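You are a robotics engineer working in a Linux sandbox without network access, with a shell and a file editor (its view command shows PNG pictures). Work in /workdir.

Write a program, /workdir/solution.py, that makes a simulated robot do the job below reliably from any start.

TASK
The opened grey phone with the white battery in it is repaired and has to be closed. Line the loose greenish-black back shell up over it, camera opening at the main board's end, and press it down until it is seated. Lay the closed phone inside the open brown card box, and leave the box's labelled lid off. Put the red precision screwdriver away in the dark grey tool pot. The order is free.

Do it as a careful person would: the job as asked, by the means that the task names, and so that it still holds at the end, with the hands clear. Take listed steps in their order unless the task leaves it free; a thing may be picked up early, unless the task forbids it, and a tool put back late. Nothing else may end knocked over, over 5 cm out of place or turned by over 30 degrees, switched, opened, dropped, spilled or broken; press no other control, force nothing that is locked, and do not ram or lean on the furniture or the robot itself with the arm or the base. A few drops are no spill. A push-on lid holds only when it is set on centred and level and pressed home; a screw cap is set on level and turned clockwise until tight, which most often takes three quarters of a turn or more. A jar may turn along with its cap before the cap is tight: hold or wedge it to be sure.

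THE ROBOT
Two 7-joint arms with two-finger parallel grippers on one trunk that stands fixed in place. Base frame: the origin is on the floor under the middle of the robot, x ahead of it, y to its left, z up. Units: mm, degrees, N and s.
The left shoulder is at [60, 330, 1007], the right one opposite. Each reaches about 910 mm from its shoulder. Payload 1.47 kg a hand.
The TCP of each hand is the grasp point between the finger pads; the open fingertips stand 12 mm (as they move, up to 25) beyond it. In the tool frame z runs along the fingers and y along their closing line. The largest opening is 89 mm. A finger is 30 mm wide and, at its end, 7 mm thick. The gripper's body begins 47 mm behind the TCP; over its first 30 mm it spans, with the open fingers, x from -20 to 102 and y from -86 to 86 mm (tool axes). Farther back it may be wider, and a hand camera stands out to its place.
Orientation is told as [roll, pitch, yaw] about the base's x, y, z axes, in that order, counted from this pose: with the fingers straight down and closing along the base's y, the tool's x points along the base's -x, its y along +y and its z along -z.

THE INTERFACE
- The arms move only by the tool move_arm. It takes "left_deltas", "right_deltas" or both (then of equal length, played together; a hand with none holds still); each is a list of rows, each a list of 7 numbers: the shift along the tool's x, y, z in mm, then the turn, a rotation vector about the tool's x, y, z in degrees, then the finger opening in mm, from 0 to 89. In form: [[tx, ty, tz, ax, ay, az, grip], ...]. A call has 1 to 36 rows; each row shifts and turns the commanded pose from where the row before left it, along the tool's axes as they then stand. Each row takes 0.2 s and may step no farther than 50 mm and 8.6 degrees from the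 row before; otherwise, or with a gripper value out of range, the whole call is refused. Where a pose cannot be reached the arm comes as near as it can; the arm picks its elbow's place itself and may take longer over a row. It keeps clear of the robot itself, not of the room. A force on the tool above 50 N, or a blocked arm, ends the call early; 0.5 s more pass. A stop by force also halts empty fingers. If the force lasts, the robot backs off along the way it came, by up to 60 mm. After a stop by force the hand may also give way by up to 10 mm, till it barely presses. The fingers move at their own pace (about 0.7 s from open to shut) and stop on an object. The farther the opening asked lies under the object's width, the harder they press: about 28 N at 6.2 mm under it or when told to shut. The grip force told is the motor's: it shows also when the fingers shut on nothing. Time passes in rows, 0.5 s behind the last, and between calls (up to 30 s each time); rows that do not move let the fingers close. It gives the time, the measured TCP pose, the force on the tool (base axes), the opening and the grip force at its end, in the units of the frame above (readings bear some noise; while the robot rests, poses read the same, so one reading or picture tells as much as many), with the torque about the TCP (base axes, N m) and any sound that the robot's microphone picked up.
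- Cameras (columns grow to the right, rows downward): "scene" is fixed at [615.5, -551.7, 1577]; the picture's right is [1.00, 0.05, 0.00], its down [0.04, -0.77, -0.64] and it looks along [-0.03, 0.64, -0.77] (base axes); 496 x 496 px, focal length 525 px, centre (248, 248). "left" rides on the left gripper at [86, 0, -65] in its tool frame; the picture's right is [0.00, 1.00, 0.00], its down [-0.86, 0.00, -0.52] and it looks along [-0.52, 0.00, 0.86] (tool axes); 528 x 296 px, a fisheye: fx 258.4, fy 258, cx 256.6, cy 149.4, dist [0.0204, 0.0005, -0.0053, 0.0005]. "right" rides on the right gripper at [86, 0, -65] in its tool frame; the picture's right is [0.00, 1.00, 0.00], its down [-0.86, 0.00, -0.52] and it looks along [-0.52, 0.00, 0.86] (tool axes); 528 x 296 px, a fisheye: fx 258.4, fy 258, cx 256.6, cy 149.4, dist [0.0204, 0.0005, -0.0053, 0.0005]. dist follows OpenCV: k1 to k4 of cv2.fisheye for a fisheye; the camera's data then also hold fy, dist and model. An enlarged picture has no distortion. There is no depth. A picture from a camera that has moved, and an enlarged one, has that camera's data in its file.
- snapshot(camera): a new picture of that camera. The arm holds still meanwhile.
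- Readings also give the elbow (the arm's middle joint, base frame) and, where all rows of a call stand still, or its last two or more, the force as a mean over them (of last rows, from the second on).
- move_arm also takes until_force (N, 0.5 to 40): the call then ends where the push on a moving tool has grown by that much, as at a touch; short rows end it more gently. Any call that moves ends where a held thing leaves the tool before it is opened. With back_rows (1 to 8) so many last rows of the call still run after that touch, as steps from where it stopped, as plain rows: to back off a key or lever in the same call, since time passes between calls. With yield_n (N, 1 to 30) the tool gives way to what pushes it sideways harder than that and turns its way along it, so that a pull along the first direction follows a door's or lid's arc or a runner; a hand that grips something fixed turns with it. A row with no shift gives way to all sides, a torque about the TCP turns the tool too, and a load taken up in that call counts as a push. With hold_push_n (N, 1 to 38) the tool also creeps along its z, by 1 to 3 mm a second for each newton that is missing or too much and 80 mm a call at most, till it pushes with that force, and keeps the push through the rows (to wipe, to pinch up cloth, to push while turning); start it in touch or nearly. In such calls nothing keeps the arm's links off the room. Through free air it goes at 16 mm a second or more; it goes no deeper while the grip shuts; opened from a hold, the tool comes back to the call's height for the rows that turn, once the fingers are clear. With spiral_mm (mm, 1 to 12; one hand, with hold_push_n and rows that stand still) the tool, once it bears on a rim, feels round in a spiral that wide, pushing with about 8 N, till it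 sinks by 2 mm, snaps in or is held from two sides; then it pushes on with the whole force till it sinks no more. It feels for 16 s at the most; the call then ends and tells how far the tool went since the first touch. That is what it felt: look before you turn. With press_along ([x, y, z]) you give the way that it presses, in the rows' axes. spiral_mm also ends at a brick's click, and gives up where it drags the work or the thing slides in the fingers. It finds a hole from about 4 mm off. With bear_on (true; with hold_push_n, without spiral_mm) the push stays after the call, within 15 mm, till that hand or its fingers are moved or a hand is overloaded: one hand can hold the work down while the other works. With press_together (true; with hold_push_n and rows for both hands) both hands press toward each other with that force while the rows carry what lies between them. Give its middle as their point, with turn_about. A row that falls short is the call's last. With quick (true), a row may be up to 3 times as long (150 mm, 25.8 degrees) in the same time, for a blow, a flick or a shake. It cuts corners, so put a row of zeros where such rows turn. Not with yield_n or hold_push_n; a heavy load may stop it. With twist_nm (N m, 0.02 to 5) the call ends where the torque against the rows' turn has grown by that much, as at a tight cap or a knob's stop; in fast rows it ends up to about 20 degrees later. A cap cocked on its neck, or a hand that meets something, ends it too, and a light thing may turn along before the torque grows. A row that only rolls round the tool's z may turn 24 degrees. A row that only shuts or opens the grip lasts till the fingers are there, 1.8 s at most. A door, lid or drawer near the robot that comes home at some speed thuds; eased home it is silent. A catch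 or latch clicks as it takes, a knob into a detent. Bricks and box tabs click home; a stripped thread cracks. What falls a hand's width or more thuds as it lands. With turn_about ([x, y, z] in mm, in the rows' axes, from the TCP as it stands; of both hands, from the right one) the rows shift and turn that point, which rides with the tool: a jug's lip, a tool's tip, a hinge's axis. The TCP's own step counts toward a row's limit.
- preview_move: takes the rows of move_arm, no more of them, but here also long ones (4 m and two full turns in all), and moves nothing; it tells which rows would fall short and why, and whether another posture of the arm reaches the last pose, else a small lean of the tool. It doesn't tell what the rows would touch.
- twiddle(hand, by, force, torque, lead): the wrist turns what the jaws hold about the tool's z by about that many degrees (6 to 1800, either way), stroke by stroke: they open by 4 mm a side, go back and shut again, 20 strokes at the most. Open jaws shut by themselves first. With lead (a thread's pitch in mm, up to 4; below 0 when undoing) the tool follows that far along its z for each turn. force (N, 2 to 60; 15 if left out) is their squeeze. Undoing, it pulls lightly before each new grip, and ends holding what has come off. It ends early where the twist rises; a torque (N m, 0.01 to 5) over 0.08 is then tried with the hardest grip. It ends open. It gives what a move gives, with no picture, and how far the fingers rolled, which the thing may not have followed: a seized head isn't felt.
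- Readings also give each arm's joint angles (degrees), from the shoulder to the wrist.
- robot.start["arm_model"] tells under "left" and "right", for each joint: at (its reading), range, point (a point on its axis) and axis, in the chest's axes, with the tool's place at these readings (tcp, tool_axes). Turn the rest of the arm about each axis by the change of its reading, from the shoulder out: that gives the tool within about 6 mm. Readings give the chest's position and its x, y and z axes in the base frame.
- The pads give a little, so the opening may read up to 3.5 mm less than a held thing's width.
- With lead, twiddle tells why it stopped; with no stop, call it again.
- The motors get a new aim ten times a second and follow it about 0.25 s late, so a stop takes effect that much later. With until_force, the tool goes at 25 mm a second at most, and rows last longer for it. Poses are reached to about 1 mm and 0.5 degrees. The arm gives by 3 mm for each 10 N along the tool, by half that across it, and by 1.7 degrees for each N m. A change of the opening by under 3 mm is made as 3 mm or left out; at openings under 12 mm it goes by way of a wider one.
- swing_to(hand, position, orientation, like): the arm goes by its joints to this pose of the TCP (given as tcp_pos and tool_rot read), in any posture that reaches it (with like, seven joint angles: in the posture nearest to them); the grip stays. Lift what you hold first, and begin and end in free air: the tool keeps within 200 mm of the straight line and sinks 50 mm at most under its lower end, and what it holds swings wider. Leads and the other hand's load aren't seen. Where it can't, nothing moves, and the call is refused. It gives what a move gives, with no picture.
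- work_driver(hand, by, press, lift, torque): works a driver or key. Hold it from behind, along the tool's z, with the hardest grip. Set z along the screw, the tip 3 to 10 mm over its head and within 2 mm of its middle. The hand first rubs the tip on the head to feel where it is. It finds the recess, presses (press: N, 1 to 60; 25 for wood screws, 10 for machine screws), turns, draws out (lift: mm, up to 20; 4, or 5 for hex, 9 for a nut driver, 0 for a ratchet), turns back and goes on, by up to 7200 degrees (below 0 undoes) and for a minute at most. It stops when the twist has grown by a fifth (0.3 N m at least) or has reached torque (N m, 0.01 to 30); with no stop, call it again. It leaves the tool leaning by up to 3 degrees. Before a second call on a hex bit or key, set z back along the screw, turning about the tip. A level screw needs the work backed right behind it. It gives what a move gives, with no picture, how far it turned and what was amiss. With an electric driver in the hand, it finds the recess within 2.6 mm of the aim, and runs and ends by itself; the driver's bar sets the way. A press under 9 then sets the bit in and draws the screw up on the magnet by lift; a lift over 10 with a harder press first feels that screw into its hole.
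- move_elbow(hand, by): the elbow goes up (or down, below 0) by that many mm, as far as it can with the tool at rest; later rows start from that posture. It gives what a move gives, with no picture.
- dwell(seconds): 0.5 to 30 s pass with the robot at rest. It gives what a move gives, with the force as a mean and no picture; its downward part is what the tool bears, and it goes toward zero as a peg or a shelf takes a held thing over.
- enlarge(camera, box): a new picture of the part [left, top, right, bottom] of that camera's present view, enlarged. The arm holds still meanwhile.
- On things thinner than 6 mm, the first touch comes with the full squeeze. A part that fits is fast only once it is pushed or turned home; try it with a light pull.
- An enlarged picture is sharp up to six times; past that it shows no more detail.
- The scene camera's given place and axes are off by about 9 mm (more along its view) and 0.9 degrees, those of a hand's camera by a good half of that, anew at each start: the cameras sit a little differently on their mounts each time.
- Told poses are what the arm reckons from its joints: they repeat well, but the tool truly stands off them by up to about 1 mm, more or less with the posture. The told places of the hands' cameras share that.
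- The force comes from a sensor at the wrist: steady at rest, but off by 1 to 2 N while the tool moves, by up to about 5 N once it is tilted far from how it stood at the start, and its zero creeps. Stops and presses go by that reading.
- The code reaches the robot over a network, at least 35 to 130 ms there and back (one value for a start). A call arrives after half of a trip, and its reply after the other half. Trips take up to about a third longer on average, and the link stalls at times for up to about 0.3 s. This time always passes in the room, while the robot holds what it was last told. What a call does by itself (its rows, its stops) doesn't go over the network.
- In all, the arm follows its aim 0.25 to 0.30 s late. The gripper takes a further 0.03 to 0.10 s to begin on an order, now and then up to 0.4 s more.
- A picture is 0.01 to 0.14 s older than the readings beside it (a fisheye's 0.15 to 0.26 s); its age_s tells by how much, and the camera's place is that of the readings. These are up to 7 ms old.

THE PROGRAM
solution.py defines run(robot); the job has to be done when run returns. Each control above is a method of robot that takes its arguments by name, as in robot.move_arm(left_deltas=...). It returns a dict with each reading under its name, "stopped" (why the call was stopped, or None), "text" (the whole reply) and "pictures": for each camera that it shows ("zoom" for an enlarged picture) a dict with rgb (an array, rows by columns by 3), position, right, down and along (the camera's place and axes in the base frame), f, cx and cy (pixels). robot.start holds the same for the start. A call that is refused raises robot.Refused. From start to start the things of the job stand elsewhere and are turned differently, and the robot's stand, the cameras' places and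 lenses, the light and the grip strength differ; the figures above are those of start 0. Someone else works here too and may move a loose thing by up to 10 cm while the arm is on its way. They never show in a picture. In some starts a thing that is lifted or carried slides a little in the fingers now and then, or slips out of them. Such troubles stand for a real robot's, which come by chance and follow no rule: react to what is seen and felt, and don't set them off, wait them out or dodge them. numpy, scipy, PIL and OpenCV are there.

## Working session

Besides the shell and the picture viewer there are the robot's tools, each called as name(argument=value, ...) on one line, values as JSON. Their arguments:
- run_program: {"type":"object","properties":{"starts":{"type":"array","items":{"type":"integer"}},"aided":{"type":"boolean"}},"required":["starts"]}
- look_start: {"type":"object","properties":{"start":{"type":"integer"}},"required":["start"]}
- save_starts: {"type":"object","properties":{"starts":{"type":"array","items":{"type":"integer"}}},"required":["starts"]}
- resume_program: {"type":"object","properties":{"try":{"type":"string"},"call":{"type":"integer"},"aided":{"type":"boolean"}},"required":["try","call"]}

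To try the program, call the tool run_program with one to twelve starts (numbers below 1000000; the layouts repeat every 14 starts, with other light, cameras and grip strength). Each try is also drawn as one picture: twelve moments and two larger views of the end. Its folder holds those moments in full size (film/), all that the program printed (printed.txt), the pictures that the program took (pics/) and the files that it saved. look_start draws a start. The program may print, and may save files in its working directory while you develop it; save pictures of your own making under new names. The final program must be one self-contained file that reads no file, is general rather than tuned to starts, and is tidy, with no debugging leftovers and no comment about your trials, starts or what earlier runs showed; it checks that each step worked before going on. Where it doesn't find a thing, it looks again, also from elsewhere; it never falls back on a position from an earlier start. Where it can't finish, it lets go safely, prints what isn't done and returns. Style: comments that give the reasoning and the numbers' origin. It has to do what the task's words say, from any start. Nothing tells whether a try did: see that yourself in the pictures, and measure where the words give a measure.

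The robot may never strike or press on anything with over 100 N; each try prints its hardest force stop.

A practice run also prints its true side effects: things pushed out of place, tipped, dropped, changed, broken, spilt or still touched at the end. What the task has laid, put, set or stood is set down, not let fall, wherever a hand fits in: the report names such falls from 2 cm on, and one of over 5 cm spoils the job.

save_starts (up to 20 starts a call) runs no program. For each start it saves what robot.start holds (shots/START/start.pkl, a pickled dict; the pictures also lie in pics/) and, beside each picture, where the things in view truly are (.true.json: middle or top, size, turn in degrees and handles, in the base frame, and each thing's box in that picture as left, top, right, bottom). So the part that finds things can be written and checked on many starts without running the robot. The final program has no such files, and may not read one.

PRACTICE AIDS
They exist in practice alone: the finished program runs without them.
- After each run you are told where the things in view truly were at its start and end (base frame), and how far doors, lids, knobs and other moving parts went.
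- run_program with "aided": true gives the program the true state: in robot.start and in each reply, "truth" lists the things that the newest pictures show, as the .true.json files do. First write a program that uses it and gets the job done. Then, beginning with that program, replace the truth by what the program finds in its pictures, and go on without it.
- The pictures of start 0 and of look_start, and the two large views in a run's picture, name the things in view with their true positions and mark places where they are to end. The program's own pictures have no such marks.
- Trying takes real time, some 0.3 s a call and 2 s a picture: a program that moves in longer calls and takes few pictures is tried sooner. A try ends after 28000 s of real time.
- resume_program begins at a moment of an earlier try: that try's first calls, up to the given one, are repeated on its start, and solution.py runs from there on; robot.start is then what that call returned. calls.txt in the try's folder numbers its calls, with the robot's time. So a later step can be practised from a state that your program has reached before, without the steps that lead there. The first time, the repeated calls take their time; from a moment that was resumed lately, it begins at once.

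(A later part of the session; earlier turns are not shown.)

```bash
cd /workdir && ls && cat build.sh && wc -l parts/* && cat parts/1_head.py parts/2_vision.py
```

```text
build.sh
dev
parts
parts_v1
parts_v2
pics
runs
shots
solution.py
start0
viz
#!/bin/sh
cd /workdir
cat parts/1_head.py parts/2_vision.py parts/3_arm.py parts/4_job.py > solution.py
[ "$1" = dev ] && cat dev/devlog.py >> solution.py
python3 -c "import ast;ast.parse(open('solution.py').read());exec(open('solution.py').read())" && wc -l solution.py
   90 parts/1_head.py
  342 parts/2_vision.py
  250 parts/3_arm.py
  528 parts/4_job.py
 1210 total
"""Close the repaired phone, lay it in its box and put the red screwdriver in the pot.

All is in mm, degrees and N, in the robot's base frame. A pose is a 4 x 4 matrix. A
thing's own frame has its origin under its middle, x towards its head (the main board,
the camera opening, the blade) and z up.
"""
import contextlib
import itertools
import operator

import cv2
import numpy as np
from scipy.spatial.transform import Rotation

BENCH = 750.0       # height of the bench top; every grasp feels for it again
first = operator.itemgetter(0)


class Failed(Exception):
    """A step did not work; the text tells what was seen or felt."""


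# ---------------------------------------------------------------- poses

def shift(x=0.0, y=0.0, z=0.0):
    pose = np.eye(4)
    pose[:3, 3] = x, y, z
    return pose


def turn(roll=0.0, pitch=0.0, yaw=0.0):
    pose = np.eye(4)
    pose[:3, :3] = Rotation.from_euler("xyz", [roll, pitch, yaw], degrees=True).as_matrix()
    return pose


def standing(x, y, yaw=0.0, z=BENCH):
    return shift(x, y, z) @ turn(yaw=yaw)


def inverse(pose):
    return np.linalg.inv(pose)


def place(poses, points):
    """Points given in a pose's frame, in the base frame; for one pose or a stack of them."""
    return np.asarray(points, float) @ np.swapaxes(poses[..., :3, :3], -1, -2) + poses[..., None, :3, 3]


def yaw_of(pose):
    return np.degrees(np.arctan2(pose[1, 0], pose[0, 0]))


def slope_of(pose):
    """How far the pose's z leans from the vertical."""
    return np.degrees(np.arccos(np.clip(pose[2, 2], -1, 1)))


def apart(one, other):
    """The distance and the angle between two poses."""
    angle = Rotation.from_matrix(one[:3, :3].T @ other[:3, :3]).magnitude()
    return np.linalg.norm(one[:3, 3] - other[:3, 3]), np.degrees(angle)


def wrapped(angle):
    return (angle + 180) % 360 - 180


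def unit(vectors):
    return vectors / np.maximum(np.linalg.norm(vectors, axis=-1, keepdims=True), 1e-9)


def corners(*axes):
    """Every combination of the values given for each axis."""
    return np.array(list(itertools.product(*axes)), float)


def wire_frame(block, spacing):
    """Points along the edges of the block that these corners span."""
    low, high = block.min(0), block.max(0)
    grid = corners(*(np.linspace(a, b, 2 + int((b - a) / spacing)) for a, b in zip(low, high)))
    return grid[((grid == low) | (grid == high)).sum(1) >= 2]


def fingertip(opening):
    """How far the fingertips stand beyond the TCP. The fingers ride on links 55 mm long,
    which gives the told 12 mm when open and 25 mm when shut."""
    return np.sqrt(55 ** 2 - (opening / 2 - 9) ** 2) - 30




# ---------------------------------------------------------------- what things look like

def soft(value, limit, width):
    """A step from 0 to 1 round the limit (downward if the width is below 0)."""
    return 0.5 + 0.5 * np.tanh((value - limit) / width)


def colour_match(name, log_rgb):
    """How well pixels suit a colour, from 0 to 1. Differences of logarithms don't change
    with shade or exposure; the limits leave about 0.2 for a camera's colour cast."""
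    red, green, blue = np.moveaxis(log_rgb, -1, 0)
    light = (red + green + blue) / 3
    tint = np.maximum(abs(red - blue), abs(red - green))
    if name == "black":
        return soft(light, 4.4, -0.3) * soft(tint, 0.45, -0.1)
    if name == "grey":
        return soft(light, 4.7, -0.3) * soft(tint, 0.4, -0.1)
    if name == "white":
        return soft(light, 4.5, 0.3) * soft(tint, 0.35, -0.1)
    if name == "brown":
        return soft(green - blue, 0.22, 0.1) * soft(red - green, 0.12, 0.1) * soft(red - blue, 1.3, -0.2)
    if name == "card":      # yellower (-0.14 by this measure) than the bench's wood (0.06)
        return colour_match("brown", log_rgb) * soft(red + blue - 2 * green, -0.03, -0.05)
    if name == "red":
        return soft(red - green, 0.65, 0.2) * soft(green - blue, 0.35, -0.15)
    if name == "blue":
        return soft(blue - red, 0.7, 0.2) * soft(blue - green, 0.1, 0.1)
    return soft(green - red, 0.35, 0.15) * soft(green - blue, 0.1, 0.1)     # green


def edge(start, end, outward, lighter=0, spacing=4.0):
    """Points on a straight edge, as rows of place, direction, outward side and which side
    is lighter (1 the outer, -1 the inner, 0 either)."""
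    start, end = np.array(start, float), np.array(end, float)
    count = max(2, round(np.linalg.norm(end - start) / spacing))
    rest = [*unit(end - start), *outward, lighter]
    return np.array([[*point, *rest] for point in np.linspace(start, end, count)])


def outline(length, width, radius, z, lighter=0, middle=(0, 0), spacing=4.0):
    """The same for a level rectangle with round corners."""
    half_x, half_y = length / 2 - radius, width / 2 - radius
    rim = [(np.array([sx * half_x, sy * half_y]), np.array([sx * np.cos(a), sy * np.sin(a)]))
           for sx, sy in itertools.product((-1, 1), repeat=2)
           for a in np.linspace(0, np.pi / 2, 2 + round(radius * 1.6 / spacing))[1:-1]]
    for side in (-1, 1):
        rim += [(np.array([x, side * half_y]), np.array([0, side]))
                for x in np.linspace(-half_x, half_x, 1 + round(2 * half_x / spacing))]
        rim += [(np.array([side * half_x, y]), np.array([side, 0]))
                for y in np.linspace(-half_y, half_y, 1 + round(2 * half_y / spacing))]
    return np.array([[*(middle + hub + radius * out), z, -out[1], out[0], 0, *out, 0, lighter]
                     for hub, out in rim])


class Kind:
    """A kind of thing: its size, its edges, and patches (colour, x range, y range) on the
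    level at which it shows from above. It looks the same again after so many turns (degrees)."""

    def __init__(self, name, size, level, edges, patches, turns=360):
        self.name, self.size, self.level, self.turns = name, np.array(size, float), level, turns
        self.edges = np.vstack(edges)
        self.patches = [(colour, corners(np.linspace(*xs, 9), np.linspace(*ys, 5), [level]))
                        for colour, xs, ys in patches]
        self.hull = corners([-size[0] / 2, size[0] / 2], [-size[1] / 2, size[1] / 2], [0, size[2]])


# The figures are the things' own, measured in rectified close-ups.
PHONE = Kind("opened phone", (151, 72, 6), 6, [
    outline(149, 71.8, 9.5, 5),
    edge((-51.5, -28, 6), (-51.5, 16, 6), (-1, 0, 0), -1),      # the battery's label
    edge((21.2, -16, 6), (21.2, 16, 6), (1, 0, 0), -1),
    edge((-49, -31.1, 6), (18, -31.1, 6), (0, -1, 0), -1),
    edge((-49, 18.8, 6), (18, 18.8, 6), (0, 1, 0), -1)],        # its purple stripe
    [("white", (-46, 6), (-28, 14))])
SHELL = Kind("back shell", (156, 77, 7), 5.5, [outline(152, 73.8, 10.5, 5.5, 1)],
             [("black", (-68, 68), (-30, 30))], turns=180)
CLOSED = Kind("closed phone", (156, 77, 9), 7.5, [outline(152, 73.8, 10.5, 7.5, 1)],
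              [("black", (-68, 68), (-30, 30))], turns=180)
# Fallen on the box's rim (34 mm up), it leans across or along itself, or lies on top.
LEANS = [(20, -28, 0), (20, 28, 0), (20, 0, -16), (20, 0, 16), (34, 0, 0)]      # height, roll, pitch
# The bright ring round the shell's camera opening (1 mm wide) tells its two ends apart.
RING = outline(12, 23, 6, 1.3, middle=(63.2, 16.9), spacing=2)
# Card in the middle: the lid is of the same size but has a white label there. Brown at both
# ends: else the floor's edge at one end and a shadow at the other would pass for the rim.
BOX = Kind("box", (185, 100, 34), 34, [outline(185, 100, 1, 34, spacing=5)],
           [("card", (-85, 85), (-43, 43)), ("card", (-40, 40), (-18, 18)),
            ("brown", (-90, -84), (-40, 40)), ("brown", (84, 90), (-40, 40))], turns=180)
# From its back: a black cap 2 mm thick, a neck, the red handle from -42.5 to 15.5, the blade.
DRIVER = Kind("screwdriver", (102, 10, 10), 4.5, [
    *[edge((-51, side * 4.9, 3.5), (-49, side * 4.9, 6.5), (0, side, 0), 1, 1) for side in (-1, 1)],
    *[edge((-41, side * 3.3, 5), (8, side * 3.5, 4), (0, side, 0), spacing=3) for side in (-1, 1)],
    *[edge((20, side * 0.9, 3), (46, side * 0.9, 2), (0, side, 0)) for side in (-1, 1)],
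    *[edge((x, -1.5, z), (x, 1.5, z), (1, 0, 0), spacing=1) for x, z in ((-51, 0.5), (-42.5, 8.3), (15.5, 4.6))]],
    [("black", (-50, -45), (-1.5, 1.5)), *[("red", xs, (-1.5, 1.5)) for xs in ((-37, -28), (-28, 3), (3, 12))]])
HANDLE_MIDDLE = -13.5
POT = Kind("pot", (70, 70, 80), 80,
           [outline(69, 69, 34.5, 80, spacing=3), outline(63, 63, 31.5, 80, 1, spacing=3)],
           [("grey", (-20, 20), (-20, 20))], turns=0)
BOTTLE_RADIUS, BOTTLE_HEIGHT = 43.0, 318.0


def finger_edges(opening):
    """The fingers' outline as their own camera sees it, in the tool frame."""
    tip, half, parts = fingertip(opening), opening / 2, []
    for side in (-1, 1):
        inner, outer = side * half, side * (half + 7.1)
        parts += [edge((-10, inner, tip), (10, inner, tip), (0, 0, 1), 1, 1.7),
                  edge((-15, inner, tip - 30), (-15, inner, tip - 5), (-1, 0, 0), 1, 2),
                  edge((15, outer, tip - 12), (15, outer, tip - 4), (0, side, 0), 1, 1.3),
                  edge((14.6, side * (half + 3), tip - 0.4), (14.6, side * (half + 6), tip - 0.4),
                       (0.7, 0, 0.7), 1, 0.8)]
    return np.vstack(parts)


def finger_blocks(opening):
    """Blocks that enclose each finger's plate and the bar behind it (tool frame)."""
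    tip, half = fingertip(opening), opening / 2
    return [corners([-wide, wide], [side * half, side * (half + thick)], [tip - 44, tip - short])
            for side in (-1, 1) for wide, thick, short in ((15, 7.5, 0), (8, 14, 8))]


def body_blocks(opening):
    """The same for the gripper's body, whose corners are cut off, and for its links, which
    span 58 mm a side when shut and 86 mm when open."""
    links = [corners([-16, 16], [side * max(opening / 2 - 22, 4), side * (58 + 0.32 * opening)],
                     [-68, fingertip(opening) - 42]) for side in (-1, 1)]
    return [corners([-38, 38], [-32, 32], [-140, -47]), corners([-23, 23], [-53, 53], [-140, -47]), *links]


CAMERA_BLOCK = corners([60, 102], [-20, 20], [-100, -55])
PEDESTAL = corners([-90, 90], [-90, 90], [0, 700])      # the robot's own black column (base frame)


# ---------------------------------------------------------------- finding them in pictures

class View:
    """An enlarged picture (it has no distortion) and the pose of its camera."""

    def __init__(self, picture, camera):
        self.camera, self.focal = camera, picture["f"]
        self.centre = np.array([picture["cx"], picture["cy"]]) - 0.5
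        # The 12 grey levels added keep the grain of dark parts from passing for edges.
        self.log = cv2.GaussianBlur(np.log(picture["rgb"].astype(np.float32) + 12), (0, 0), 0.7)
        self.clear = np.zeros(self.log.shape[:2], np.float32)
        self.clear[3:-3, 3:-3] = 1

    def project(self, points):
        local = (points - self.camera[:3, 3]) @ self.camera[:3, :3]
        return self.centre + self.focal * local[..., :2] / np.maximum(local[..., 2:], 3)

    def grain(self, point):
        """The size of a pixel at this point."""
        return max((point - self.camera[:3, 3]) @ self.camera[:3, 2], 3) / self.focal

    def hide(self, points):
        """Leave out what lies behind a convex body."""
        hull = cv2.convexHull(np.clip(self.project(points), -2e4, 2e4).round().astype(np.int32))
        cv2.fillConvexPoly(self.clear, hull, 0)
        cv2.polylines(self.clear, [hull], True, 0, 5)

    @staticmethod
    def read(image, pixels):
        grid = np.clip(pixels, -1e4, 1e4).astype(np.float32).reshape(len(pixels), -1, 2)
        values = cv2.remap(image, grid, None, cv2.INTER_LINEAR, borderMode=cv2.BORDER_REPLICATE)
        return values.reshape(pixels.shape[:-1] + image.shape[2:])

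    def shows(self, points):
        return self.read(self.clear, self.project(points)) > 0.99

    def colour_at(self, colour, points):
        """The match with a colour at each point; 0 where the point is hidden."""
        pixels = self.project(points)
        return colour_match(colour, self.read(self.log, pixels)) * self.read(self.clear, pixels)

    def nearby_edges(self, edges, pose, reach):
        """Search across each edge point for the picture's own edge, up to reach (pixels).
        Gives the pixels found, the search directions and their contrast, from 0 to 1."""
        points = place(pose, edges[:, :3])
        pixels = self.project(points)
        along = unit(self.project(points + edges[:, 3:6] @ pose[:3, :3].T) - pixels)
        across = along[:, ::-1] * [-1, 1]
        outward = self.project(points + edges[:, 6:9] @ pose[:3, :3].T) - pixels
        across *= np.where((across * outward).sum(1) < 0, -1, 1)[:, None]
        steps = np.arange(-reach - 1, reach + 1.1, 0.5)
        lines = pixels[:, None] + steps[:, None] * across[:, None]
        profile = np.mean([self.read(self.log, lines + k * along[:, None]) for k in (-2, 0, 2)], axis=0)
        slope = np.gradient(profile, 0.5, axis=1)
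        lighter = edges[:, 9:10]
        rise = np.where(lighter == 0, np.sqrt((slope ** 2).mean(2)), lighter * slope.mean(2))
        rise = rise * (self.read(self.clear, lines) > 0.99)
        # Of two edges the nearer one wins, unless the other is clearly stronger.
        peak = (rise[:, 1:-1] >= rise[:, :-2]) & (rise[:, 1:-1] > rise[:, 2:])
        merit = np.sqrt(np.maximum(rise[:, 1:-1], 0)) * peak * np.exp(-0.5 * (steps[1:-1] / reach) ** 2)
        rows, best = np.arange(len(edges)), merit.argmax(1) + 1
        before, top, after = rise[rows, best - 1], rise[rows, best], rise[rows, best + 1]
        offset = steps[best] + 0.25 * np.clip((before - after) / np.minimum(before - 2 * top + after, -1e-6), -1, 1)
        contrast = soft(top, 0.035, 0.02) * (merit.max(1) > 0) * self.shows(points)
        return pixels + offset[:, None] * across, across, contrast

    def fit(self, edges, start, freedom, reach, least=0.3):
        """Move a pose till its edges lie on the picture's. freedom tells how far it may well
        be off (x, y, z, roll, pitch, yaw in its own frame; 0 is fixed), reach how far to
        search (mm). Gives the share of its visible edge points that agree, and the pose."""
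        freedom = np.array(freedom, float)
        free = np.flatnonzero(freedom)

        def posed(values):
            change = np.zeros(6)
            change[free] = values * freedom[free]
            return start @ shift(*change[:3]) @ turn(*change[3:])

        def misses(values):
            return ((self.project(place(posed(values), edges[:, :3])) - found) * across).sum(1)

        values = np.zeros(len(free))
        widest = np.clip(reach / self.grain(start[:3, 3]), 2, 40)
        for pixels in np.geomspace(widest, 2, 5):
            found, across, contrast = self.nearby_edges(edges, posed(values), pixels)
            miss = misses(values)
            slopes = np.array([misses(values + 0.01 * axis) - miss for axis in np.eye(len(free))]).T / 0.01
            step = np.zeros(len(free))
            for _ in range(4):
                # Least squares that give stray points little say. Neighbouring points share
                # their errors, so each counts as good to 2 pixels only.
                weight = contrast / (1 + ((miss + slopes @ step) / (pixels / 3)) ** 2) / 2 ** 2
                step = -np.linalg.solve(slopes.T * weight @ slopes + np.eye(len(free)),
                                        slopes.T @ (weight * miss) + values)
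            values = values + step
        tolerance = np.hypot(1, 0.35 / self.grain(start[:3, 3]))    # a pixel, and the figures' own error
        agreeing = contrast * np.exp(-0.5 * (misses(values) / tolerance) ** 2)
        visible = self.shows(place(posed(values), edges[:, :3]))
        # Long sides tell nothing of where the ends are, so the edges across x count as much as
        # the rest. Where less than the least share shows, the points left can't score well.
        ends = edges[:, 6] ** 2
        shares = [agreeing @ part / max(visible @ part, least * part.sum()) for part in (ends, 1 - ends)]
        return np.mean(shares), posed(values)

    def colours_suit(self, kind, pose):
        """The poorest match among the kind's visible patches; 1 if all are hidden."""
        matches = [1.0]
        for colour, points in kind.patches:
            points = place(pose, points)
            points = points[self.shows(points)]
            if len(points) >= 8:
                matches.append(self.colour_at(colour, points).mean())
        return min(matches)

    def candidates(self, kind, middle, radius, count=8):
        """The likeliest poses of a kind within radius of middle: its edges and patches are
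        correlated, at every turn, with the picture as rectified to their level."""
        cell = 1.5 if kind in (DRIVER, POT) else 2.2
        rim = int(np.hypot(*kind.size[:2]) / 2 / cell) + 2
        span = np.arange(-int(radius / cell) - rim, int(radius / cell) + rim + 1) * cell
        xs, ys = np.meshgrid(middle[0] + span, middle[1] + span, indexing="ij")
        pixels = self.project(np.dstack([xs, ys, np.full_like(xs, BENCH + kind.level)]))
        blur = 0.4 * cell / self.grain(np.array([*middle, BENCH]))
        flat, clear = self.read(cv2.GaussianBlur(self.log, (0, 0), min(blur, 4)), pixels), self.read(self.clear, pixels)
        # Edge directions as doubled angles, so that light-to-dark and dark-to-light agree.
        dx, dy = np.gradient(flat, axis=(0, 1))
        xx, yy, xy = (cv2.GaussianBlur(m.mean(2), (0, 0), 1.0) for m in (dx * dx, dy * dy, dx * dy))
        layers = [(xx - yy) / (xx + yy + 0.03 ** 2), 2 * xy / (xx + yy + 0.03 ** 2)]
        layers += [colour_match(colour, flat) for colour, _ in kind.patches]
        layers = (np.dstack(layers) * clear[..., None]).astype(np.float32)
        best = np.full((len(span) - 2 * rim,) * 2, -np.inf)
        best_yaw = np.zeros_like(best)
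        for yaw in np.arange(0, max(kind.turns, 1), 4):
            pose, stamp = turn(yaw=yaw), np.zeros((2 * rim + 1, 2 * rim + 1, layers.shape[2]), np.float32)
            nx, ny, _ = place(pose, kind.edges[:, 6:9]).T
            marks = [(kind.edges[:, :3], nx * nx - ny * ny), (kind.edges[:, :3], 2 * nx * ny)]
            marks += [(points, 0.5 / len(kind.patches)) for _, points in kind.patches]
            for layer, (points, value) in enumerate(marks):
                cells = (place(pose, points)[:, :2] / cell).round().astype(int) + rim
                np.add.at(stamp[..., layer], tuple(cells.T), value / len(points))
            score = cv2.matchTemplate(layers, stamp, cv2.TM_CCORR)
            best_yaw[score > best] = yaw
            best = np.maximum(best, score)
        poses = []
        for _ in range(count):
            i, j = np.unravel_index(best.argmax(), best.shape)
            poses.append(standing(xs[i + rim, 0], ys[0, j + rim], best_yaw[i, j]))
            gap = int(12 / cell)
            best[max(i - gap, 0):i + gap + 1, max(j - gap, 0):j + gap + 1] = -np.inf
        return poses

    def ring_contrast(self, kind, pose):
        """How much lighter the ring's line is than the shell to both sides of it."""
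        best = 0.0
        for dx, dy in itertools.product((-1.4, -0.7, 0, 0.7, 1.4), repeat=2):
            rings = [place(pose, RING[:, :3] + [dx, dy, kind.level] + k * RING[:, 6:9]) for k in (-2, 0, 2)]
            shown = self.shows(rings[1])
            if shown.mean() > 0.5:
                inner, line, outer = (self.read(self.log, self.project(ring[shown])).mean(1) for ring in rings)
                best = max(best, np.median(line - np.maximum(inner, outer)))
        return best

    def judge(self, kind, guess, least=0.3):
        """Fit a kind from a guess at its pose. Gives a score, from 0 to 1, and the pose."""
        # Height is free too: it takes up the camera's error, and a thing may lie on another.
        freedom = (5, 5, 2, 0, 0, 4 if kind.turns else 0)
        fits = [self.fit(kind.edges, guess, freedom, 4, least)]
        if kind is DRIVER:      # its red handle fits either way round; the cap and blade don't
            back = fits[0][1] @ shift(HANDLE_MIDDLE) @ turn(yaw=180) @ shift(-HANDLE_MIDDLE)
            fits.append(self.fit(kind.edges, back, freedom, 3, least))
        if kind is CLOSED and fits[0][0] < 0.75:
            ray = guess[:3, 3] - self.camera[:3, 3]
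            for height, roll, pitch in LEANS:
                raised = standing(*(guess[:3, 3] + ray / ray[2] * (BENCH + height - guess[2, 3]))[:2],
                                  yaw_of(guess), BENCH + height)
                support, pose = self.fit(kind.edges, raised @ turn(roll, pitch), (6, 6, 4, 3, 3, 4), 7, least)
                # More freedom fits anything better, which is worth about 0.08.
                fits.append((support - 0.08, pose))
        score, pose = max(((support * soft(self.colours_suit(kind, pose), 0.25, 0.12), pose)
                           for support, pose in fits), key=first)
        if kind in (SHELL, CLOSED):
            if self.ring_contrast(kind, pose @ turn(yaw=180)) > self.ring_contrast(kind, pose) + 0.03:
                pose = pose @ turn(yaw=180)
        return score, pose

    def find(self, kind, middle, radius, least=0.3):
        """The best score and pose of a kind within radius of middle."""
        return max((self.judge(kind, guess, least) for guess in self.candidates(kind, middle, radius)), key=first)

    def bottle(self):
        """Where the water bottle stands, by its label: a green band 164 to 176 mm up and a
        blue one above it. None if it doesn't show."""
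        def match(middles):
            facing = np.arctan2(*(self.camera[:2, 3] - middles).T[::-1])
            angles = facing[:, None] + np.radians(np.linspace(-75, 75, 15))
            rings = middles[:, None] + BOTTLE_RADIUS * np.dstack([np.cos(angles), np.sin(angles)])
            green, blue = (self.colour_at(colour, np.hstack([np.insert(rings, 2, BENCH + z, axis=2) for z in heights]))
                           for colour, heights in (("green", (166, 170, 174)), ("blue", (179, 191, 204))))
            return np.sqrt(green.mean(1) * blue.mean(1))

        middle = self.camera[:2, 3]
        for radius, step in ((450, 6), (12, 1)):
            span = np.arange(-radius, radius + 1, step)
            middles = middle + corners(span, span, [0])[:, :2]
            scores = match(middles)
            middle = middles[scores >= 0.95 * scores.max()].mean(0)
        return middle if scores.max() > 0.4 else None
```

```bash
cd /workdir && cat parts/3_arm.py
```

```text
# ---------------------------------------------------------------- the room and the arms

OPEN = 89.0
DOWN = turn(roll=180)       # fingers straight down, the camera on the +x side
NADIR = 31.0                # at this tilt of the tool its camera looks straight down
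HOVER = 45.0                # this far over a grasp, the fingertips clear the box's rim
AMPLE = 15.0                # room to spare that covers the errors of sight and of the arm's path


def tool_pose(x, y, z, roll, tilt, heading):
    """The camera is on the heading's side; a tilt above 0 leans the fingers that way too."""
    return shift(x, y, z) @ turn(roll, -tilt, heading) @ DOWN


def corner_at(x, tilt, heading, opening):
    """The tool's pose that sets the lowest corner of the fingers (30 mm wide) at (x, 0, 0)."""
    return tool_pose(x, 0, 0, 0, tilt, heading) @ shift(15 * np.sign(tilt), 0, -fingertip(opening))


class Room:
    """Where things were last seen, and how far points are from them."""

    def __init__(self):
        self.seen, self.bottle = {}, None

    def beside(self, kind, points):
        """How far points are from a thing, as seen from above."""
        x, y, _ = np.moveaxis(place(inverse(self.seen[kind]), points), -1, 0)
        if kind is POT:     # a tube, with a wall 3.5 mm thick
            return abs(np.hypot(x, y) - 33.25) - 1.75
        return np.maximum(abs(x) - kind.size[0] / 2, abs(y) - kind.size[1] / 2)

    def clearance(self, points, ignore=()):
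        """The least gap of each set of points (sets, points, 3) to any thing."""
        gaps = [np.full(points.shape[:2], 1e3)]
        if self.bottle is not None:
            aside = np.linalg.norm(points[..., :2] - self.bottle, axis=-1) - BOTTLE_RADIUS
            gaps.append(np.maximum(aside, points[..., 2] - BENCH - BOTTLE_HEIGHT))
        if POT in self.seen:
            # A shelf stands behind the work, so the hand stays within 45 mm beyond the pot's
            # middle, or 130 mm beyond another thing's (half its length, and the camera).
            ends = [pose[0, 3] + (45 if kind is POT else 130) for kind, pose in self.seen.items()]
            gaps.append(max(ends) - points[..., 0])
        for kind, pose in self.seen.items():
            if kind not in ignore:
                gap = np.maximum(self.beside(kind, points), points[..., 2] - pose[2, 3] - kind.size[2])
                # Flat things are better avoided but bar no way: the hand comes down by touch.
                gaps.append(gap if kind in (BOX, POT) else np.maximum(gap, 3))
        return np.min(gaps, axis=(0, 2))


class Arm:
    """One arm: its readings, its moves and its camera."""

    def __init__(self, robot, name, room):
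        self.robot, self.name, self.room = robot, name, room
        self.side = 1 if name == "left" else -1
        self.shoulder = np.add(robot.start["chest position"], robot.start["arm_model"][name]["point"][0])
        self.grip = OPEN
        self.load, self.hold = None, None       # the kind that it holds, and its pose in the tool frame
        self.read(robot.start)
        self.free_height = self.pose[2, 3]      # where its last way through free air ended
        self.lens = robot.start["pictures"][name]
        camera = np.eye(4)
        camera[:3] = np.transpose([self.lens[key] for key in ("right", "down", "along", "position")])
        self.mount, self.calibrated = inverse(self.pose) @ camera, False

    def read(self, reply):
        position, angles, force, self.opening = (
            reply[f"{self.name}_{key}"] for key in ("tcp_pos", "tool_rot", "force", "width"))
        self.pose = shift(*position) @ turn(*angles) @ turn(pitch=180)
        self.force = np.array(reply.get(f"{self.name}_mean force", force), float)

    def load_corners(self):
        return place(self.pose @ self.hold, self.load.hull)

    # ------------------------------------------------ where it can go

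    def margins(self, poses, opening, working_at=(), loaded=False):
        """The room (mm, AMPLE at most) that each tool pose leaves to the arm's limits and to
        things. The fingers and their load may come close to what they are working at."""
        poses = np.reshape(poses, (-1, 4, 4))
        # From the arm's model: the last joint lies 247 mm behind the TCP, the wrist 76 mm
        # beside it, and that 649 mm from the shoulder at most.
        along = poses[:, :3, 2]
        last_joint = poses[:, :3, 3] - 247 * along
        line = last_joint - self.shoulder
        outward = unit(line - (line * along).sum(1, keepdims=True) * along)
        wrist = last_joint - 76 * outward
        reach = 649 - 8 - np.linalg.norm(wrist - self.shoulder, axis=1)
        # The last joint ends at 175 degrees; the elbow's place may add 15 to this estimate.
        roll = 160 - np.degrees(np.arccos(np.clip((outward * poses[:, :3, 0]).sum(1), -1, 1)))
        links = np.stack([last_joint + 80 * along, last_joint + 40 * along, last_joint,
                          *(wrist + share * (self.shoulder - wrist) for share in (0, 0.08, 0.16, 0.24))], axis=1)
        body = place(poses, np.vstack([wire_frame(block, 20) for block in [*body_blocks(opening), CAMERA_BLOCK]]))
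        fingers = [wire_frame(block, 8) for block in finger_blocks(opening)]
        if loaded:
            fingers.append(place(self.hold, wire_frame(self.load.hull, 15)))
        return np.min([
            np.full(len(poses), AMPLE), reach / 2, roll,
            self.room.clearance(links) - 55,                    # the links' radius
            self.room.clearance(body),
            body[..., 2].min(1) - BENCH - 18,                   # odds and ends lie up to 18 mm high
            self.room.clearance(place(poses, np.vstack(fingers)), working_at)], axis=0)

    def figures(self, pose):
        """A pose as tool_pose takes it. The heading is counted on from the direction of the
        arm, so that going from one to another never turns the wrist past its end."""
        roll, pitch, yaw = Rotation.from_matrix((pose @ DOWN)[:3, :3]).as_euler("xyz", degrees=True)
        radial = self.radial(pose)
        return np.array([*pose[:3, 3], roll, -pitch, radial + wrapped(yaw - radial)])

    def radial(self, pose):
        x, y, _ = pose[:3, 3] - self.shoulder
        return np.degrees(np.arctan2(y, x))

    def path(self, stations, stride=None):
        """Poses from the present one through the stations, a row's step apart."""
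        stride = stride or (25 if self.load else 40)
        figures, poses = [self.figures(pose) for pose in [self.pose, *stations]], []
        for start, end in zip(figures, figures[1:]):
            count = int(np.ceil(max(np.linalg.norm((end - start)[:3]) / stride, abs(end - start)[3:].sum() / 8)))
            poses += [tool_pose(*between) for between in np.linspace(start, end, count + 1)[1:]]
        return poses

    def route(self, goal):
        """A clear way to a pose in free air: straight, else higher, else drawn back too."""
        def margins(poses):
            return self.margins(poses, self.grip, [self.load], loaded=bool(self.load))

        wanted, routes = min(10, *margins([self.pose, goal])) - 1, []
        for back, rise in itertools.product((0, 100, 200), (None, 0, 30, 70, 130, 220)):
            ends = [self.pose, goal]
            if rise is not None:
                ends = [shift(z=max(self.pose[2, 3], goal[2, 3]) + rise - pose[2, 3]) @ pose for pose in ends]
            drawn = [shift(*-back * unit(pose[:2, 2] + 0.2 * unit((pose[:3, 3] - self.shoulder)[:2]))) @ pose
                     for pose in ends]
            if apart(*ends)[1] > 90:
                # A wide turn is made with the fingers down. Swung round while they point along
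                # the forearm, the wrist would roll over and lose much of its reach.
                middle = shift(*(drawn[0] + drawn[1])[:3, 3] / 2)
                if max(slope_of(pose @ DOWN) for pose in ends) > 40:
                    drawn.insert(1, middle @ tool_pose(0, 0, 0, 0, 15, self.radial(middle)))
            poses = self.path([ends[0], *drawn, ends[1], goal]) or [goal]
            routes.append((margins(poses).min(), poses))
            if routes[-1][0] >= wanted:
                break
        margin, poses = max(routes, key=first)
        if margin < min(wanted, 0):
            raise Failed(f"the {self.name} hand has no clear way")
        if self.load is DRIVER and BOX in self.room.seen and len(poses) > 20:
            # Were it to slip over the box, it would lie on the phone where no finger fits. So a
            # long way is bowed out, away from the bench's edge, as far as helps and is clear.
            bow = np.sin(np.linspace(0, np.pi, len(poses) + 1)[1:])
            ways = [np.array([shift(out * share) for share in bow]) @ poses for out in range(0, 181, 30)]
            poses = list(min((way for way in ways if margins(way).min() >= min(margin, wanted)),
                             key=lambda way: (self.room.beside(BOX, place(way @ self.hold, DRIVER.hull)) < 25).sum()))
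        return poses

    # ------------------------------------------------ moving

    def play(self, poses, rests=2, **options):
        """Run through poses. Rows count from the measured pose, so errors never add up."""
        rows = []
        for before, after in zip([self.pose, *poses], poses):
            step = inverse(before) @ after
            rows.append([*step[:3, 3], *Rotation.from_matrix(step[:3, :3]).as_rotvec(degrees=True), self.grip])
        rows += [[0, 0, 0, 0, 0, 0, self.grip]] * rests
        for start in range(0, len(rows), 36):
            deltas = {f"{self.name}_deltas": np.round(rows[start:start + 36], 3).tolist()}
            reply = self.robot.move_arm(**deltas, **options)
            self.read(reply)
            stopped = reply["stopped"] or ""
            if self.load and (self.opening < self.grip + 2 or "left the tool" in stopped):
                lost, self.load = self.load, None
                del self.room.seen[lost]
                raise Failed(f"the {lost.name} has left the fingers")
            if "as much as was asked" in stopped:       # the touch that until_force waits for
                break
            if stopped:
                raise Failed(stopped)
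        return reply

    def follow(self, poses):
        self.play(poses)
        if poses and np.greater(apart(self.pose, poses[-1]), (12, 4)).any():
            raise Failed(f"the {self.name} arm fell short")

    def go(self, goal, stride=None):
        self.follow(self.path([goal], stride))

    def travel(self, goal):
        self.follow(self.route(goal))
        self.free_height = goal[2, 3]

    def withdraw(self):
        """Straight up again to the height from which it came down."""
        self.go(shift(z=max(self.free_height - self.pose[2, 3], 0)) @ self.pose, 15)

    def touch_down(self, goal, beyond=8):
        """Come down on a pose, and a little beyond, till something is touched. Gives the height
        over the pose at which it stopped. The last 10 mm go slowly, as a stop takes 0.25 s;
        3 N lies above the 1 to 2 N by which the sensor is off in motion."""
        for height, stride in ((10, 3.5), (-beyond, 1.5)):
            if self.play(self.path([shift(z=height) @ goal], stride), 0, until_force=3)["stopped"]:
                break
        return self.pose[2, 3] - goal[2, 3]

        self.grip = opening
        self.play([], 5)

    def release(self, opening):
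        self.load = None
        self.set_grip(opening)

    # ------------------------------------------------ looking

    def picture(self, box):
        zoom = self.robot.enlarge(camera=self.name, box=[int(side) for side in box])["pictures"]["zoom"]
        return View(zoom, self.pose @ self.mount)

    def look(self, points):
        """An enlarged picture round these points, with the hand's own parts left out."""
        local = unit(place(inverse(self.pose @ self.mount), points))
        slopes = local[:, :2] / np.maximum(local[:, 2:], 0.45)      # an enlargement ends at 65 degrees
        # A fisheye's radius grows with the angle; its distortion adds under 3 per cent.
        focal, size = self.lens["f"], np.array(self.lens["rgb"].shape[1::-1])
        limit = np.tan(size / 2 / focal)
        inside = np.clip(slopes, -0.8 * limit, 0.8 * limit)
        middle = (inside.min(0) + inside.max(0)) / 2
        # An enlargement is square, so a box that is cut short by the picture's edge still does.
        half = np.minimum(max(abs(slopes - middle).max(), 0.1), limit - abs(middle) * [0, 1])
        box = [self.lens["cx"], self.lens["cy"]] + focal * np.arctan([middle - half, middle + half])
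        view = self.picture(np.clip(box, 0, size).ravel())
        for block in finger_blocks(self.opening) + body_blocks(self.opening):
            view.hide(place(self.pose, block))
        return view

    def calibrate(self):
        """The camera sits some mm off its told place; its own open fingers show by how much."""
        view, edges = self.picture([110, 250, 410, 290]), finger_edges(self.opening)
        freedom = (8, 8, 8, 0, 0, 0)
        _, pose = max((view.fit(edges, self.pose @ shift(*offset), freedom, 5)
                       for offset in corners(*[(-7, 0, 7)] * 3)), key=first)
        support, pose = view.fit(edges, pose, freedom, 1)
        if support > 0.6:
            self.mount, self.calibrated = inverse(pose) @ self.pose @ self.mount, True
```

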